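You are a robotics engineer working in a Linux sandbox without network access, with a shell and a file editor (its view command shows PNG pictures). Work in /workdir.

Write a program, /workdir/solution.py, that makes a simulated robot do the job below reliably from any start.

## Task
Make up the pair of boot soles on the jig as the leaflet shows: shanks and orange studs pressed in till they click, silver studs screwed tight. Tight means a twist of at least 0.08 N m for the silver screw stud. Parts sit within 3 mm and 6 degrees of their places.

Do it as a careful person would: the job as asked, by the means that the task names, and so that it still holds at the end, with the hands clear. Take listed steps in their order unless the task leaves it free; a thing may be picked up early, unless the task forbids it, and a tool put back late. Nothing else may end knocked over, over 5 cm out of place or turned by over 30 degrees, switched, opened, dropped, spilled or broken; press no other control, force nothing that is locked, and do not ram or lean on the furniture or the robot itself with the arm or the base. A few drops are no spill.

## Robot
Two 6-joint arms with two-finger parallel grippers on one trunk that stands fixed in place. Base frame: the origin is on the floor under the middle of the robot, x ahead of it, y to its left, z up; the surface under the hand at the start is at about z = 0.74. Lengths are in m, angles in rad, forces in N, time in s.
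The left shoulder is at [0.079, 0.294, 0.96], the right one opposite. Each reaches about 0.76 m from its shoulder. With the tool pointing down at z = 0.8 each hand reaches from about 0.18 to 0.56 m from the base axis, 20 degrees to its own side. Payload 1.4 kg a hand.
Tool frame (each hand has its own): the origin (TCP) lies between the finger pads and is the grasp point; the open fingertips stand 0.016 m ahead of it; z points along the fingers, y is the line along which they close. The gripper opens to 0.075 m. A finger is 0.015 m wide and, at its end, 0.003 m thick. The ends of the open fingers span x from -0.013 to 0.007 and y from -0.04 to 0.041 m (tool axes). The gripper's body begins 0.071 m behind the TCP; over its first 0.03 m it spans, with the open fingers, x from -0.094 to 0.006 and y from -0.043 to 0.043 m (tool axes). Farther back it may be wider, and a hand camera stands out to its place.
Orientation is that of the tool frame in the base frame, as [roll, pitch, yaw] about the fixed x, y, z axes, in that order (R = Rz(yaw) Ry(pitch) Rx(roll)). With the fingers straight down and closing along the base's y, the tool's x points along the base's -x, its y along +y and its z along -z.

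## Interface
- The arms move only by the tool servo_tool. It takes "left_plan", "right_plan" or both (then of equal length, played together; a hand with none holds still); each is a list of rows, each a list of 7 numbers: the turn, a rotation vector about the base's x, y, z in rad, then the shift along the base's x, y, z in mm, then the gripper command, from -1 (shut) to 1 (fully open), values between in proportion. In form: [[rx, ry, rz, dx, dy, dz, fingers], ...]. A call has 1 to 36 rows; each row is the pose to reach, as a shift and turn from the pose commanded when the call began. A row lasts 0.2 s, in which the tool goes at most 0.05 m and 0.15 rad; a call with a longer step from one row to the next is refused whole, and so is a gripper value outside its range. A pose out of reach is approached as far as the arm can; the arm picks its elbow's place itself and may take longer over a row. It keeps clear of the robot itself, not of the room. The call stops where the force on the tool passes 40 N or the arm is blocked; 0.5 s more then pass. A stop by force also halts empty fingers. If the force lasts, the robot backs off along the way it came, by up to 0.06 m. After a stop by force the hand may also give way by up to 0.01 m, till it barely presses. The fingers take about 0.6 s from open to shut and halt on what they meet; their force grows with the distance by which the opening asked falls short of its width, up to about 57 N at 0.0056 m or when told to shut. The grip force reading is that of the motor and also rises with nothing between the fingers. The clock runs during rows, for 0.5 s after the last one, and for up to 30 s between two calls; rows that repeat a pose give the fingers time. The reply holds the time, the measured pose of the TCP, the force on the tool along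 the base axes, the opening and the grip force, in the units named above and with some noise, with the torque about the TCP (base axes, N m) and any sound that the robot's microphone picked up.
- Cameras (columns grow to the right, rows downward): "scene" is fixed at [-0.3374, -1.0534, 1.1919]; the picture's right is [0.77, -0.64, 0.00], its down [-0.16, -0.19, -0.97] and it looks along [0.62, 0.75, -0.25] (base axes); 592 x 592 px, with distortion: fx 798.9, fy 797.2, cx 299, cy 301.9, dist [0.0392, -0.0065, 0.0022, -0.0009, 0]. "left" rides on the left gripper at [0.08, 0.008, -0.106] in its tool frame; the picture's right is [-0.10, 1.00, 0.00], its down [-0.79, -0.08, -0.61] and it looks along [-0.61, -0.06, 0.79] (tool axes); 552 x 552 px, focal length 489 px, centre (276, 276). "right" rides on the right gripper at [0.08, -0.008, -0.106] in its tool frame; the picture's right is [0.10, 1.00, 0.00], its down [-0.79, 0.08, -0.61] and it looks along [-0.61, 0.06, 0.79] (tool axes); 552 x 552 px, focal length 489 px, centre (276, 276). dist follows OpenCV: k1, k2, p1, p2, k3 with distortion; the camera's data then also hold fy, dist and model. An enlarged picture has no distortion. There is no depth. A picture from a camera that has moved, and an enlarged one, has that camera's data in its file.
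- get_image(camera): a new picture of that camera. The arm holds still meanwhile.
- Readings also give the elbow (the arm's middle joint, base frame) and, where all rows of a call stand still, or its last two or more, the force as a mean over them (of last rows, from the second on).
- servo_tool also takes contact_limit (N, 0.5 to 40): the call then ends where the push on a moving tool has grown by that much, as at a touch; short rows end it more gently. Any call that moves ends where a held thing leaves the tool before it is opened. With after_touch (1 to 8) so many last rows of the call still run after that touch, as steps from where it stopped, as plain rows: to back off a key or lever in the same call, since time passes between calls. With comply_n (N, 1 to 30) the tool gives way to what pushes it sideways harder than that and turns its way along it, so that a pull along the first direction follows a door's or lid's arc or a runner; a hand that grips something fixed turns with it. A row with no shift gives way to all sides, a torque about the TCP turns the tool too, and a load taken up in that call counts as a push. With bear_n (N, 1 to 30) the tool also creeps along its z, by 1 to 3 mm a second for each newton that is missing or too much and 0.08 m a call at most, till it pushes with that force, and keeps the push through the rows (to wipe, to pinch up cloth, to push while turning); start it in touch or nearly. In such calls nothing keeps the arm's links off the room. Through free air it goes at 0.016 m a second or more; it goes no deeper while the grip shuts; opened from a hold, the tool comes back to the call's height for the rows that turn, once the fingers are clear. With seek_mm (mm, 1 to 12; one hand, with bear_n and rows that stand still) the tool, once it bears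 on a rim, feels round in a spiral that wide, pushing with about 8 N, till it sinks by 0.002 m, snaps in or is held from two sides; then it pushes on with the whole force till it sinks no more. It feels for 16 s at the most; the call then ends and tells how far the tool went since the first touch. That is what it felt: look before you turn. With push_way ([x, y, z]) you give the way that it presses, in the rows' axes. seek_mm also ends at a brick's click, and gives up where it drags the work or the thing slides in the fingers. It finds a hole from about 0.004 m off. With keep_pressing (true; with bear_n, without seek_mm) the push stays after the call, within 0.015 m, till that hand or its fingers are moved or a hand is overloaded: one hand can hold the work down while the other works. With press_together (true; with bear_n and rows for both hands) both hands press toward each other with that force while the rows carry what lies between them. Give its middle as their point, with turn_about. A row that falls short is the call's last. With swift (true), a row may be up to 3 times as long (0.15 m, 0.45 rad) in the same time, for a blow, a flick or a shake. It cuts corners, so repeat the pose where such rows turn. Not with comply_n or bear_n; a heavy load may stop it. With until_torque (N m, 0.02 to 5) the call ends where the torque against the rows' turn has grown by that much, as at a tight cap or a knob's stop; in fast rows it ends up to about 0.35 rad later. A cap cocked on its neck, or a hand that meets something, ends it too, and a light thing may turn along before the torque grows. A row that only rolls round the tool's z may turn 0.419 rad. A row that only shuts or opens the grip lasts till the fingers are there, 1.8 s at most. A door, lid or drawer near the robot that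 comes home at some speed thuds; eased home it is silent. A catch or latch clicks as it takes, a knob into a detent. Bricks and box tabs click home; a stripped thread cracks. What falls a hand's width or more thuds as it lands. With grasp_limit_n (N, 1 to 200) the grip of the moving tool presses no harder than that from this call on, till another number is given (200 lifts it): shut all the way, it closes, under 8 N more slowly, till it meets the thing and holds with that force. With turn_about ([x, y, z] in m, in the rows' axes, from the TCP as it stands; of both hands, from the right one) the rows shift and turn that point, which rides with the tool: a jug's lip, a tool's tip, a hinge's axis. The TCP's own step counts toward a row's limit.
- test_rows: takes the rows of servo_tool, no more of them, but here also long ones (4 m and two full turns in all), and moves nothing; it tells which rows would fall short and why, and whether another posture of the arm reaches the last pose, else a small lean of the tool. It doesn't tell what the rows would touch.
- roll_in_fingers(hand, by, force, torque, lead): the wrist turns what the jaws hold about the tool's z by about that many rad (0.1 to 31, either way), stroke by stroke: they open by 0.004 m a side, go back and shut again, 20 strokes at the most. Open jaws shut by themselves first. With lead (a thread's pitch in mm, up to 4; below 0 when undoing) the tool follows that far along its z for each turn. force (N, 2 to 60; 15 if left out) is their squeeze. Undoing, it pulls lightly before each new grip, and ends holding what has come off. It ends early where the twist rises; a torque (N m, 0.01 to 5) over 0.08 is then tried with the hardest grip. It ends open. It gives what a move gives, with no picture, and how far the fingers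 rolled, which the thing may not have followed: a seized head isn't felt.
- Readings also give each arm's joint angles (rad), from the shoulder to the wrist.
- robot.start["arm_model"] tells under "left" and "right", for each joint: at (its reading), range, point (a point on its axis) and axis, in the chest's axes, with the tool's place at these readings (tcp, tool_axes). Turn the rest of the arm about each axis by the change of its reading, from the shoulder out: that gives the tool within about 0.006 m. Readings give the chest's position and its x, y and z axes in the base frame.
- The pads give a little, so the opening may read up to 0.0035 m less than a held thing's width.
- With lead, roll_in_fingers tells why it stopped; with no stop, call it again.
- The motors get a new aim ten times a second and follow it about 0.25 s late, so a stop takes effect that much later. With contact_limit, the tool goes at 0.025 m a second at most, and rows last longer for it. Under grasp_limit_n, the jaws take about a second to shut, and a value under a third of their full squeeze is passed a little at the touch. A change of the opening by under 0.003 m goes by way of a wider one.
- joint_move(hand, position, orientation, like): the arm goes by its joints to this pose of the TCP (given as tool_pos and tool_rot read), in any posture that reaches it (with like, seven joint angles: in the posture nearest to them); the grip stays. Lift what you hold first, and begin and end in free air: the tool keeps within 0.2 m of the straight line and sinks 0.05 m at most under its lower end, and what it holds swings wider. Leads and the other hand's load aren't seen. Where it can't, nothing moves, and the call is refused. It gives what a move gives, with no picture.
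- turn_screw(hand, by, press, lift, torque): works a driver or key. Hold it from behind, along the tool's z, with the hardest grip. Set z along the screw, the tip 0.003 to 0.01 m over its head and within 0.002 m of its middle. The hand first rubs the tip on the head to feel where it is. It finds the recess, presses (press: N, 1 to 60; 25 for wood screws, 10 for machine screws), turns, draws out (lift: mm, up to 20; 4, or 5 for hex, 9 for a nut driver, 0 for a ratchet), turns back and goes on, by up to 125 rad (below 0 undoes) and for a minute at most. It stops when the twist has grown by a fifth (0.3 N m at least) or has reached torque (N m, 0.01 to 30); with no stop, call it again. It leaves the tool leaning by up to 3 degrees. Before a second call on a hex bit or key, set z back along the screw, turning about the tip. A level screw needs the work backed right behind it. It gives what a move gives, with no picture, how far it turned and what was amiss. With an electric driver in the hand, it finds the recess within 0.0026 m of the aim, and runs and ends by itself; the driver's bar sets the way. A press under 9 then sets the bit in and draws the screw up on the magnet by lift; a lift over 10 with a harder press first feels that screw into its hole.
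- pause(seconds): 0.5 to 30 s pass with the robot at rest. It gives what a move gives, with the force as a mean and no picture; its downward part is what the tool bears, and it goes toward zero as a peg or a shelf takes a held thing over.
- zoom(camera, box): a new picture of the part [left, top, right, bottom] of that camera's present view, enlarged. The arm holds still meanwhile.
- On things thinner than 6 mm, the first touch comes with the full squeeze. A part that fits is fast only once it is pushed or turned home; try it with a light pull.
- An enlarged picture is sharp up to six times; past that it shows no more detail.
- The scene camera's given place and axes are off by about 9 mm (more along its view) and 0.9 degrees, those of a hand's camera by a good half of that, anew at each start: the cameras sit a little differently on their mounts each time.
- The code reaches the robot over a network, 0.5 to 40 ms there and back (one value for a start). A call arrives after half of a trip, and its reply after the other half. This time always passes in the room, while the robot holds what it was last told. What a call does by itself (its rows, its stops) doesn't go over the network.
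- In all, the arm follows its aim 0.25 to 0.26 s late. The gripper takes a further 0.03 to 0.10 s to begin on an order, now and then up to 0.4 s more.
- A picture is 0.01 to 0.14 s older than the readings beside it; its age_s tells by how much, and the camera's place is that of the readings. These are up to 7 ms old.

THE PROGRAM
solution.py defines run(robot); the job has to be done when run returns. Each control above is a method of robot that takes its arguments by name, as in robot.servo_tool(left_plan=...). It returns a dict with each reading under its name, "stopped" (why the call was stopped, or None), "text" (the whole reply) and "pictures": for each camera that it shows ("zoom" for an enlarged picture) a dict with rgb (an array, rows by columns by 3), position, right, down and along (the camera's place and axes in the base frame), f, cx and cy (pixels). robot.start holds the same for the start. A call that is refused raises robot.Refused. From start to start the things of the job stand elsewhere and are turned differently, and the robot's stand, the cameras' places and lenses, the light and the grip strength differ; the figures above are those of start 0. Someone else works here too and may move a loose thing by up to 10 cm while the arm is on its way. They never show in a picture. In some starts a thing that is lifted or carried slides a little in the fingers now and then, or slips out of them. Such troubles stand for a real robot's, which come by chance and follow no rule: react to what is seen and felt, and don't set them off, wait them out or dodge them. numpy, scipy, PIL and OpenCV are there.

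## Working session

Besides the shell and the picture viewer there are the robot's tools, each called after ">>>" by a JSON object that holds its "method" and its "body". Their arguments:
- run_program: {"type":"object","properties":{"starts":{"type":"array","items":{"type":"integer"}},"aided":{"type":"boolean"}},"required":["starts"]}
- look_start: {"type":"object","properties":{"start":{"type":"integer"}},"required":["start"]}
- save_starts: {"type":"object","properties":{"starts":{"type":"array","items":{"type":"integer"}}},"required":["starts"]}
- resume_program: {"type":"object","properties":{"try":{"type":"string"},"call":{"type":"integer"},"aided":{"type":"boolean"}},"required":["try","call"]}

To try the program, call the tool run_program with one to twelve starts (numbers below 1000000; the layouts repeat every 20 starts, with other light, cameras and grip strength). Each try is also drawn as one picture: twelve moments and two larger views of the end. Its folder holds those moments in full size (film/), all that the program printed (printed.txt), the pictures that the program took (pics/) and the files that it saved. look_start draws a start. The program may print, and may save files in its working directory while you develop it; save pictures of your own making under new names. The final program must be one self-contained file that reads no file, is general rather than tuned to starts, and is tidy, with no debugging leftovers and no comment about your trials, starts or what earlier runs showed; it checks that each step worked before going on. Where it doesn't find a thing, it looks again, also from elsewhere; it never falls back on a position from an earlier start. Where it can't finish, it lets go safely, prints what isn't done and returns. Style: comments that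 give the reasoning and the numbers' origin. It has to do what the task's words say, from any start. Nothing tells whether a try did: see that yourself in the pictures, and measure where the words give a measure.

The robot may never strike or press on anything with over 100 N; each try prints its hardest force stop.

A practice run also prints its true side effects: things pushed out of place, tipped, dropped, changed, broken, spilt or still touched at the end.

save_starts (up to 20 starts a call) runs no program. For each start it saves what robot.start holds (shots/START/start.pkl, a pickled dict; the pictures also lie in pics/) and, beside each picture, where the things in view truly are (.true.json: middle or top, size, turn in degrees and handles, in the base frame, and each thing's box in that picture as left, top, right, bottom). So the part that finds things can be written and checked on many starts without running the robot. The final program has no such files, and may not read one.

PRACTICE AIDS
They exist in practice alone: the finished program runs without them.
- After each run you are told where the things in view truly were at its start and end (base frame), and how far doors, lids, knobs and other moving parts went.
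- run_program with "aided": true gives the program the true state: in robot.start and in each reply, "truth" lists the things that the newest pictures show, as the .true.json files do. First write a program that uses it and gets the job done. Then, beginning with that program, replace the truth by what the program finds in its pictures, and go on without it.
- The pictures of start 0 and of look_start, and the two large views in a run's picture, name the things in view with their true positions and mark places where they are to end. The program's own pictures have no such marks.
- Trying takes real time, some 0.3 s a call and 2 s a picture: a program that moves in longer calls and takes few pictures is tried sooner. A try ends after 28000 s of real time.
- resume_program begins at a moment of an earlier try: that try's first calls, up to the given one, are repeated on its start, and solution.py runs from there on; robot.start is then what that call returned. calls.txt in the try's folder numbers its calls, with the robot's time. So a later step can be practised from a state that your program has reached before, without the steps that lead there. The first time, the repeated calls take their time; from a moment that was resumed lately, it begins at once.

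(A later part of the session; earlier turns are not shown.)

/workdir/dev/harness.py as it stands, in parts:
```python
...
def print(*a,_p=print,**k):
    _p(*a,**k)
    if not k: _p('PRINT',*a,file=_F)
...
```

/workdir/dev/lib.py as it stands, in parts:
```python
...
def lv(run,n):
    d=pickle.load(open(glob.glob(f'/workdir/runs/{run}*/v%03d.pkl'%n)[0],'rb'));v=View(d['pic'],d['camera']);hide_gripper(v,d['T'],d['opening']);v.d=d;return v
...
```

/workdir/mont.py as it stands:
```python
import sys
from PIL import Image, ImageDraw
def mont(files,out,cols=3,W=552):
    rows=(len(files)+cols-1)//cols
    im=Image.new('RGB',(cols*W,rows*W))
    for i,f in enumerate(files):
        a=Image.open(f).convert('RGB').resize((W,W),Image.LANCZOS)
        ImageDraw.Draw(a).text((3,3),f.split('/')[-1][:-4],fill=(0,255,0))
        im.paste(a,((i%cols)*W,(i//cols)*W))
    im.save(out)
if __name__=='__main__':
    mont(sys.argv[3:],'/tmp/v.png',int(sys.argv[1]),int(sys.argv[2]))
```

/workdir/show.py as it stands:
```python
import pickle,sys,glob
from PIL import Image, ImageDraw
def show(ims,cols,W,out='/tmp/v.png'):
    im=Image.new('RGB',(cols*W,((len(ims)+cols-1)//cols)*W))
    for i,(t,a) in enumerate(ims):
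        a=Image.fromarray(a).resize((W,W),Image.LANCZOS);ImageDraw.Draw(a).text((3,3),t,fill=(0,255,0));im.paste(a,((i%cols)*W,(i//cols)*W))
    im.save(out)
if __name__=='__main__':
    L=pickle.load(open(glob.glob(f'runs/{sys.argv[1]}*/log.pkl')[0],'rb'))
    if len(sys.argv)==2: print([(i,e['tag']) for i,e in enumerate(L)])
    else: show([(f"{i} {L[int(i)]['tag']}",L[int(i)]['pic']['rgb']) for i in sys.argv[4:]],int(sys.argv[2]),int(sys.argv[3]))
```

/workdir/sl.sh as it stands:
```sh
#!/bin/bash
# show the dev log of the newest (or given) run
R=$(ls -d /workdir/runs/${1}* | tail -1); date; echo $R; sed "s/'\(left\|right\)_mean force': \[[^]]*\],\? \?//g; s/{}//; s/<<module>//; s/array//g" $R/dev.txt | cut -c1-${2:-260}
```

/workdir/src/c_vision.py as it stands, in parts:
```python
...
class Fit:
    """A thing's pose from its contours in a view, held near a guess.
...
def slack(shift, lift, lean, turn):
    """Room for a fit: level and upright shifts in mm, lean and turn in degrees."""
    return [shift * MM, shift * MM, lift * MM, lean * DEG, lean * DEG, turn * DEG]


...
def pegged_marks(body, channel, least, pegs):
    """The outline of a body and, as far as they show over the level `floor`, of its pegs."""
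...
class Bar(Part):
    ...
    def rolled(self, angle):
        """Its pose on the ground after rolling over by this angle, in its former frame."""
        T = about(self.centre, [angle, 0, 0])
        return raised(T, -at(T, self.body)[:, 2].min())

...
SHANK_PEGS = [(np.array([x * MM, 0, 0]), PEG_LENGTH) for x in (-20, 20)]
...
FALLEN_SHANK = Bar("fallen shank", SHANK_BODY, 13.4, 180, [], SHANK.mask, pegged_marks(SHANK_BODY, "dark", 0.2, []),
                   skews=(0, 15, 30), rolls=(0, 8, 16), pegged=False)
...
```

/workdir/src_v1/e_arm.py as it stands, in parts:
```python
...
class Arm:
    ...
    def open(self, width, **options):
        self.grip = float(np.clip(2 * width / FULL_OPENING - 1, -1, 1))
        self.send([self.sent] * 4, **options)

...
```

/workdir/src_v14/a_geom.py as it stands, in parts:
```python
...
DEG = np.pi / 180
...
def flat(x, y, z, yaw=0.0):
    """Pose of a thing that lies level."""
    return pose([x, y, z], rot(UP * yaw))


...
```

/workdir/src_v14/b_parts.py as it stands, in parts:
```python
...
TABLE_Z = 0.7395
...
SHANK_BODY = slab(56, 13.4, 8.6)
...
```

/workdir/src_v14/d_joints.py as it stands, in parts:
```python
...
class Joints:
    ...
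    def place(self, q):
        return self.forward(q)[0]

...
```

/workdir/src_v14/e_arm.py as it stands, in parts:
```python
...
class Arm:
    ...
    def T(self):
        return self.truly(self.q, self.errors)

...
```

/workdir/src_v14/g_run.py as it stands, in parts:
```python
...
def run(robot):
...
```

View /tmp/v.png

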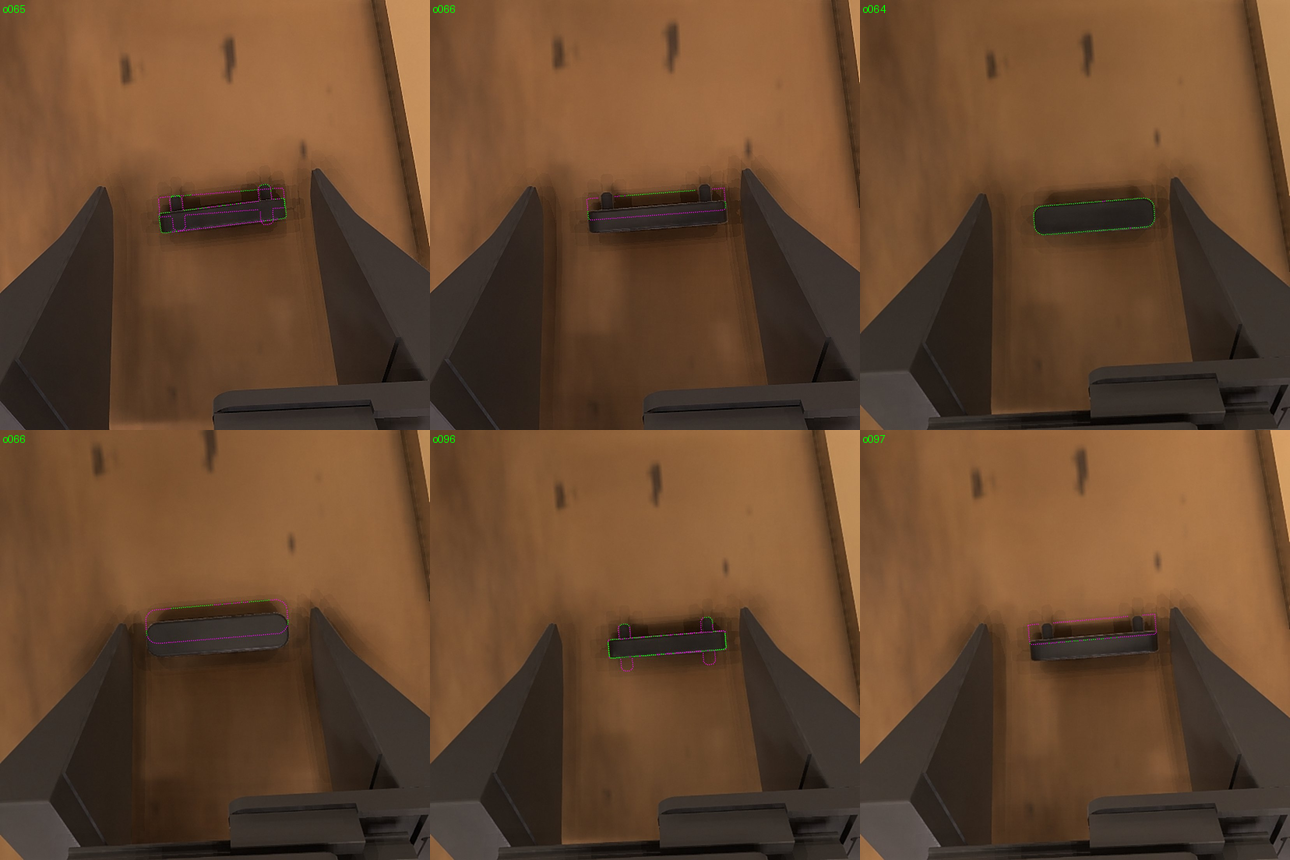

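```bash
cd /workdir; ./sl.sh 052_start41 190 | tail -52 | sed 's/doubt \[[^]]*\]//' | cut -c1-175; R=runs/052_start; python3 mont.py 3 430 $(ls ${R}41/o*.jpg | tail -3) ${R}44/o071.jpg ${R}46/o072.jpg ${R}47/o059.jpg
```

```text
   fit measure share 0.78 n 116 x [-0.0 0.1 -0.0 -0.1 -0.1 -0.1 0.1 0.2 -0.4]  T [560.2 78.6 772.6] [6.2 -1.1 -0.3]
   fit measure share 0.48 n 59 x [-0.0 -0.0 -0.0 0.0 0.7 0.4 -0.2 0.0 0.0]  T [557.9 103.7 762.6] [1.8 -0.8 -1.2]
   fit see_jig share 0.40 n 71 x [0.4 0.4 -0.1 -0.0 0.1 -0.0 -0.0 -0.0 0.5 -0.9]  T [508.7 23.4 751.2] [-0.4 0.0 0.6]
   fit see_jig share 0.37 n 67 x [-1.1 -2.3 -0.6 0.0 0.1 0.2 -0.0 -0.2 0.4 -0.6]  T [507.2 20.6 750.9] [-0.4 0.1 0.8]
   fit see_jig share 0.40 n 72 x [-2.1 -4.4 -0.8 0.0 0.1 0.3 -0.0 -0.2 0.3 -0.3]  T [506.2 18.4 750.6] [-0.4 0.1 0.9]
#594 t=1076.5  left land<enter<once  (9, ([-1.1, 2.9, -2.2])) -> [559.6 109.3 780.9] F [-4.6, 0.6, 7.4] M [0.06, -0.15, 0.05] w 0.055 56.1   5.4s
   LAND lead [-12.9 0.8 -31.0] [2.7 3.2 0.5] off [1.8 -2.9 3.6] [-0.4 -0.4 -0.2]
#595 pic 239 left ['see_work', 'enter'] 0.8s
   fit measure share 0.76 n 113 x [-0.0 0.1 -0.0 -0.1 -0.0 -0.0 0.1 -0.1 -0.3]  T [559.2 79.9 772.6] [6.1 -0.3 0.5]
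   fit measure share 0.49 n 61 x [-0.0 0.0 -0.2 -0.1 0.2 0.1 0.2 0.0 0.0]  T [556.4 105.0 762.4] [1.6 -0.5 -0.7]
   fit see_jig share 0.39 n 69 x [0.3 0.2 -0.3 -0.1 -0.0 -0.0 -0.0 -0.1 0.4 -1.1]  T [509.0 23.7 750.9] [-0.5 -0.0 0.6]
   fit see_jig share 0.38 n 66 x [0.5 0.0 -0.6 0.2 -0.0 0.0 -0.0 -0.1 0.5 -0.8]  T [509.2 23.4 750.6] [-0.3 0.0 0.7]
   fit see_jig share 0.38 n 67 x [-1.7 -4.3 -1.2 0.2 -0.0 0.3 -0.0 -0.4 0.3 -0.3]  T [507.0 18.9 750.1] [-0.2 0.0 1.0]
#596 t=1079.1  left land<enter<once  (9, ([-0.1, 2.2, -2.5])) -> [560.1 110.2 780.9] F [-5.3, 2.1, 7.9] M [0.08, -0.19, 0.0] w 0.055 55.7   5.4s
   LAND lead [-14.0 2.2 -33.4] [3.1 3.3 0.7] off [1.7 -2.2 3.9] [-0.6 -0.1 -0.3]
#597 pic 240 left ['see_work', 'enter'] 0.8s
   fit measure share 0.74 n 110 x [0.0 0.0 -0.0 -0.0 0.0 0.0 0.2 0.0 -0.3]  T [559.6 80.6 772.7] [5.8 -0.1 0.4]
   fit measure share 0.48 n 61 x [-0.0 0.0 -0.3 -0.2 0.1 -0.0 0.5 0.0 0.0]  T [556.8 105.8 762.4] [1.3 -0.4 -1.0]
   fit measure share 0.74 n 110 x [0.0 0.1 -0.0 -0.1 0.0 0.0 0.2 -0.0 -0.3]  T [559.5 80.8 772.7] [5.8 -0.1 0.4]
   fit measure share 0.74 n 110 x [-0.0 0.0 -0.0 0.0 0.0 -0.0 0.2 0.0 -0.3]  T [559.5 80.8 772.7] [5.8 -0.1 0.4]
   fit measure share 0.75 n 110 x [-6.6 0.2 -0.0 0.3 -0.3 -1.1 0.1 -0.4 0.0]  T [552.9 80.8 772.7] [6.2 -0.3 -0.8]
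   fit measure share 0.75 n 110 x [0.0 0.0 0.0 0.0 -0.1 -0.5 0.1 -0.4 0.0]  T [552.9 80.8 772.7] [6.2 -0.4 -1.4]
   fit measure share 0.75 n 110 x [-6.6 0.2 -0.0 0.3 -0.3 -1.1 0.1 -0.4 0.0]  T [552.9 80.8 772.7] [6.2 -0.3 -0.8]
   fit measure share 0.75 n 110 x [0.0 -0.0 0.0 0.0 -0.1 -0.6 0.1 -0.4 0.0]  T [552.9 80.8 772.7] [6.2 -0.4 -1.4]
   fit measure share 0.75 n 111 x [-3.5 0.0 -0.0 -0.1 0.0 0.1 0.2 0.0 -0.3]  T [559.6 80.7 772.7] [5.8 -0.1 0.4]
   fit measure share 0.74 n 110 x [-0.0 0.1 -0.0 0.1 -0.0 -0.0 0.2 0.0 -0.3]  T [559.5 80.7 772.7] [5.9 -0.1 0.4]
   fit measure share 0.75 n 110 x [-3.2 0.1 -0.0 0.3 -0.2 -1.1 0.1 -0.4 0.0]  T [552.9 80.7 772.7] [6.2 -0.3 -0.8]
   fit measure share 0.75 n 110 x [0.0 0.0 0.0 0.1 -0.1 -0.5 0.1 -0.4 0.0]  T [552.9 80.7 772.7] [6.2 -0.3 -1.3]
   fit measure share 0.75 n 111 x [-6.9 -0.3 0.0 -0.1 0.0 0.2 0.2 0.1 -0.3]  T [559.6 80.3 772.7] [5.8 -0.1 0.5]
   fit measure share 0.74 n 110 x [-0.0 0.2 -0.0 -0.1 0.0 0.1 0.2 0.0 -0.3]  T [559.6 80.6 772.7] [5.7 -0.1 0.6]
   fit measure share 0.75 n 110 x [0.3 -0.0 -0.0 0.3 -0.2 -0.7 0.1 -0.4 0.0]  T [552.8 80.6 772.7] [6.2 -0.3 -0.4]
   fit measure share 0.76 n 113 x [0.0 -0.0 0.0 0.1 -0.1 -0.8 0.0 -0.4 0.0]  T [552.9 80.6 772.7] [6.3 -0.3 -1.2]
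   fit see_jig share 0.36 n 64 x [0.1 0.6 -0.2 0.0 0.0 0.1 -0.0 -0.3 0.3 -1.1]  T [509.1 24.2 750.8] [-0.5 0.0 0.7]
   fit see_jig share 0.35 n 62 x [0.2 0.7 -0.6 0.4 0.0 0.2 -0.0 -0.3 0.6 -0.6]  T [509.2 24.2 750.3] [-0.1 0.0 0.8]
   fit see_jig share 0.35 n 63 x [-1.4 -2.9 -1.0 0.4 0.1 0.3 -0.0 -0.3 0.4 -0.3]  T [507.6 20.5 750.0] [-0.1 0.1 0.9]
#598 t=1082.2  left land<enter<once  (9, ([-0.5, 2.2, -2.4])) -> [560.5 110.5 780.4] F [-3.8, 0.3, 6.7] M [-0.04, -0.15, 0.03] w 0.055 55.7   5.8s
   LAND lead [-15.3 3.7 -35.4] [3.7 3.6 0.8] off [2.2 -2.4 3.5] [-1.0 -0.5 -0.2]
#599 pic 241 left ['see_work', 'enter'] 0.8s
   fit measure share 0.76 n 112 x [-0.0 0.0 -0.0 0.0 -0.0 0.0 0.1 0.1 -0.3]  T [560.1 80.9 772.4] [5.6 -0.5 0.6]
   fit measure share 0.49 n 60 x [0.0 0.0 -0.5 -0.2 0.5 0.2 0.7 0.0 0.0]  T [557.4 106.0 761.8] [0.9 -0.4 -0.6]
   fit see_jig share 0.33 n 58 x [0.1 0.8 -0.2 -0.1 -0.0 -0.0 0.0 0.0 0.3 -1.2]  T [509.2 25.1 750.6] [-0.5 -0.0 0.7]
   fit see_jig share 0.35 n 60 x [1.8 0.5 -1.9 1.9 1.0 0.2 -0.0 0.4 0.1 -0.2]  T [510.9 24.5 749.7] [1.5 1.0 0.9]
   fit see_jig share 0.43 n 77 x [-1.5 -3.8 -3.4 2.7 1.4 -0.1 -0.0 0.3 0.0 -0.3]  T [507.6 20.5 748.6] [2.2 1.4 0.6]
PRINT Stopped, because the left hand does not see where the shank goes. Not done or not finished: left shank, left orange studs, right orange studs, right silver studs, left s
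#600 t=1087.0  left go<put_back<withdraw  (25, ([-4.0, 278.2, 25.7])) -> [556.1 391.7 831.1] F [7.5, 4.0, -0.6] M [-0.05, 0.05, 0.05] w 0.055 55.9 stopped in row 20 (left hand
   TEXT ['the left forearm leant on something, up to 10 N', 'stops so far: 1, the hardest at 40 N', 'stopped in row 20 (left hand): the force on the tool passed its limit at 4
PRINT Trying again: the left arm was stopped: stopped in row 20 (left hand): the force on the tool passed its limit at 40 N (the readings are from after the stop); the command
#601 t=1088.1  left go<put_back<withdraw  (7, ([-13.1, 6.8, -61.9])) -> [556.3 391.1 810.6] F [-1.9, -2.1, 0.7] M [0.01, -0.01, 0.0] w 0.055 56.4 stopped in row 4 (left hand):
   TEXT ['the left forearm leant on something, up to 14 N', 'stops so far: 2, the hardest at 40 N', 'stopped in row 4 (left hand): the arm was blocked; the commanded pose is n
PRINT The left hand could not stand aside, because the left arm was stopped: stopped in row 4 (left hand): the arm was blocked; the commanded pose is now the measured one.
#602 t=1091.8  right go<withdraw<persist  (15, ([-28.6, 291.9, 17.5])) -> [264.5 -72.3 961.2] F [0.3, 0.4, 0.3] M [0.02, 0.05, 0.02] w 0.026 0.1   2.1s
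   TEXT ['stops so far: 2, the hardest at 40 N']
```

View /tmp/v.png

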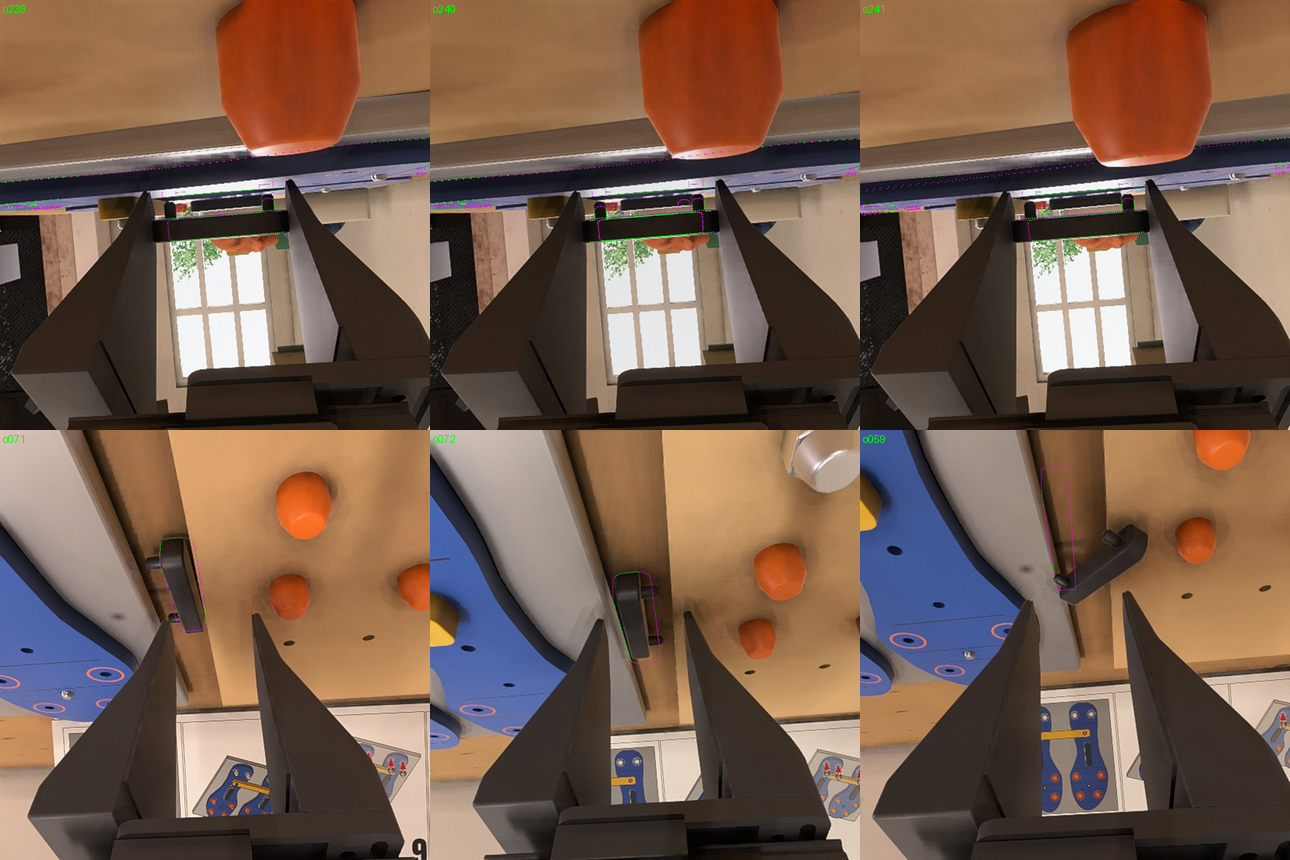

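```bash
cd /workdir; grep 'MISS shank' runs/052_start41/dev.txt | tail -3; grep 'MISS shank' runs/052_start4[359]/dev.txt | sed 's/.*start//' | cut -c1-150 | awk '$NF>44'; cat > /tmp/t.py <<'EOF'
exec(open('dev/lib.py').read())
import re
for run,sign in(('052_start48',1),('052_start41',1),('052_start45',-1),('052_start43',-1),('052_start49',-1)):
    s=open(f'runs/{run}/dev.txt').read()
    ns=[int(n) for n in re.findall(r"pic (\d+) \w+ \['take_fallen_shank'",s)][:4]
    for n in ns:
        v=lv(run,n);place=flat(0.35,sign*0.3,TABLE_Z);out=[]
        for ch,least in(('dark',0.2),('blue',0.2)):
            mk=pegged_marks(SHANK_BODY,ch,least,SHANK_PEGS);r=[]
            for roll,turn in((90,0),(90,np.pi),(180,0)):
                f=Fit(v,lambda *a:mk(*a,-np.inf),place@flat(0,0,0,turn)@FALLEN_SHANK.rolled(sign*roll*DEG),slack(5,5,2,5),FALLEN_SHANK.centre,50)
                r.append((f.count,round(f.share,2),roll,round(turn),f.T[:3,3].round(4)*1e3))
            out.append((ch,[x[0] for x in r],max(r,key=lambda x:x[1])[1:]))
        print(run[-2:],n,*out)
EOF
python3 /tmp/t.py
```

```text
   MISS shank [[3.9, -0.2, 13.1], [3.9, -0.1, 13.3]] lean [-0.2 -0.3 0.1] held [-20.0 2.2 30.5] tilt 52.0
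   MISS shank [[2.2, 0.1, 13.0], [2.1, 0.3, 13.2]] lean [-0.4 -0.2 0.3] held [-20.0 2.2 30.5] tilt 52.3
   MISS shank [[3.5, -0.8, 12.6], [3.5, -0.8, 12.9]] lean [0.4 -0.4 0.0] held [-20.0 2.3 30.5] tilt 51.8
43/dev.txt:   MISS shank [[-2.7, -4.5, 7.0], [-2.9, -4.9, 7.0]] lean [0.7 0.0 -0.6] held [5.1 0.0 18.8] tilt 54.3
43/dev.txt:   MISS shank [[0.1, 0.9, 1.5], [0.2, 1.1, 1.6]] lean [0.3 -0.1 0.2] held [5.1 -0.1 18.8] tilt 53.2
43/dev.txt:   MISS shank [[-0.1, 1.6, 1.8], [-0.0, 1.8, 1.8]] lean [-6.6 -0.1 0.3] held [5.1 -0.1 18.8] tilt 53.2
45/dev.txt:   MISS shank [[-5.0, -1.7, 7.2], [-5.1, -1.8, 6.8]] lean [0.5 0.6 -0.0] held [6.5 0.6 17.8] tilt 50.9
45/dev.txt:   MISS shank [[-0.4, -0.2, 1.4], [-0.4, -0.1, 1.0]] lean [-1.1 0.6 0.1] held [6.8 0.3 17.2] tilt 49.2
45/dev.txt:   MISS shank [[-0.1, 0.6, 1.3], [0.0, 0.8, 0.9]] lean [-7.9 0.5 0.4] held [6.8 0.3 17.2] tilt 49.3
49/dev.txt:   MISS shank [[-2.9, -5.5, 7.0], [-2.9, -5.7, 6.6]] lean [-0.8 0.6 -0.2] held [5.7 -0.1 17.4] tilt 52.1
49/dev.txt:   MISS shank [[-0.7, -0.6, 1.7], [-0.7, -0.5, 1.8]] lean [-0.6 -0.1 0.0] held [6.3 -0.0 16.5] tilt 52.3
49/dev.txt:   MISS shank [[0.1, 0.4, 1.8], [0.1, 0.5, 1.6]] lean [-7.7 0.3 0.2] held [6.3 -0.0 16.5] tilt 52.3
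48 58 ('dark', [32, 53, 60], (0.4, 180, 0, array([347.7, 305.1, 747.1]))) ('blue', [72, 75, 143], (0.97, 180, 0, array([348. , 304.3, 745.4])))
48 65 ('dark', [76, 29, 45], (0.44, 90, 0, array([341.6, 308.3, 747.4]))) ('blue', [156, 120, 44], (0.91, 90, 0, array([341.7, 308.2, 748. ])))
48 78 ('dark', [98, 35, 40], (0.56, 90, 0, array([347. , 308.1, 746.4]))) ('blue', [160, 117, 70], (0.91, 90, 0, array([347.2, 308.1, 747.8])))
48 91 ('dark', [96, 39, 33], (0.55, 90, 0, array([347.1, 307.6, 746.6]))) ('blue', [169, 122, 76], (0.97, 90, 0, array([347.3, 307.6, 748. ])))
41 64 ('dark', [71, 68, 143], (0.99, 180, 0, array([345.5, 303.7, 756.1]))) ('blue', [70, 66, 135], (0.95, 180, 0, array([345.9, 303.3, 752.8])))
41 80 ('dark', [143, 23, 68], (0.9, 90, 0, array([344.5, 293.1, 748.8]))) ('blue', [126, 87, 65], (0.8, 90, 0, array([344.7, 293.1, 747.2])))
41 96 ('dark', [139, 114, 73], (0.88, 90, 0, array([347.5, 308.8, 748.1]))) ('blue', [147, 106, 70], (0.92, 90, 0, array([347.7, 308.7, 748.8])))
41 111 ('dark', [143, 113, 75], (0.89, 90, 0, array([347.4, 308.9, 748.6]))) ('blue', [141, 105, 69], (0.89, 90, 0, array([347.6, 308.8, 748.2])))
45 52 ('dark', [70, 64, 153], (1.0, 180, 0, array([ 349.3, -301. ,  746. ]))) ('blue', [73, 69, 149], (0.99, 180, 0, array([ 349.3, -301.2,  744.6])))
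45 59 ('dark', [136, 104, 67], (0.77, 90, 0, array([ 341.4, -306.7,  746.4]))) ('blue', [138, 110, 65], (0.8, 90, 0, array([ 340.9, -306.9,  743.6])))
45 74 ('dark', [159, 114, 77], (0.9, 90, 0, array([ 341. , -304. ,  746.7]))) ('blue', [140, 116, 67], (0.81, 90, 0, array([ 340.6, -304.1,  742.7])))
45 88 ('dark', [127, 101, 73], (0.72, 90, 0, array([ 348.6, -305.7,  746.2]))) ('blue', [140, 109, 68], (0.81, 90, 0, array([ 348.4, -305.8,  742.2])))
43 57 ('dark', [69, 71, 142], (1.0, 180, 0, array([ 337.6, -302.1,  746.3]))) ('blue', [67, 65, 139], (0.99, 180, 0, array([ 337.5, -302.2,  744.9])))
43 64 ('dark', [127, 89, 66], (0.78, 90, 0, array([ 346.6, -307. ,  745.2]))) ('blue', [124, 99, 63], (0.77, 90, 0, array([ 346.5, -307.3,  742.1])))
49 58 ('dark', [24, 28, 132], (0.91, 180, 0, array([ 332.2, -298. ,  746.2]))) ('blue', [48, 71, 110], (0.77, 180, 0, array([ 331.8, -298. ,  744.1])))
49 65 ('dark', [65, 66, 128], (0.98, 180, 0, array([ 356.9, -304.3,  750.5]))) ('blue', [61, 61, 126], (0.97, 180, 0, array([ 356.7, -304.5,  746.5])))
49 72 ('dark', [130, 89, 64], (0.78, 90, 0, array([ 344.6, -304.3,  744.2]))) ('blue', [132, 99, 65], (0.81, 90, 0, array([ 344.5, -304.4,  740.3])))
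```

```bash
cd /workdir; ls; wc -l src/*.py; cat dev/cfg.py; cat build.sh
```

```text
__pycache__
build.sh
dev
mont.py
pics
runs
shots
show.py
sl.sh
solution.py
src
src_v1
src_v10
src_v11
src_v12
src_v13
src_v14
src_v14.tgz
src_v2
src_v3
src_v4
src_v5
src_v6
src_v7
src_v8
src_v9
start0
tw.sh
  123 src/a_geom.py
   75 src/b_parts.py
  484 src/c_vision.py
   47 src/d_joints.py
  243 src/e_arm.py
  634 src/f_work.py
   34 src/g_run.py
 1640 total
RESUME=None;RLAST=17;LAST=5;SALT=0;DROPS=[4,5];WHEN=(0.2,0.8)
STOP=True
#!/bin/bash
# usage: build.sh [suffix files]
cd /workdir; cat src/[a-y]_*.py "$@" > solution.py; python3 -m py_compile solution.py; wc -l solution.py
```

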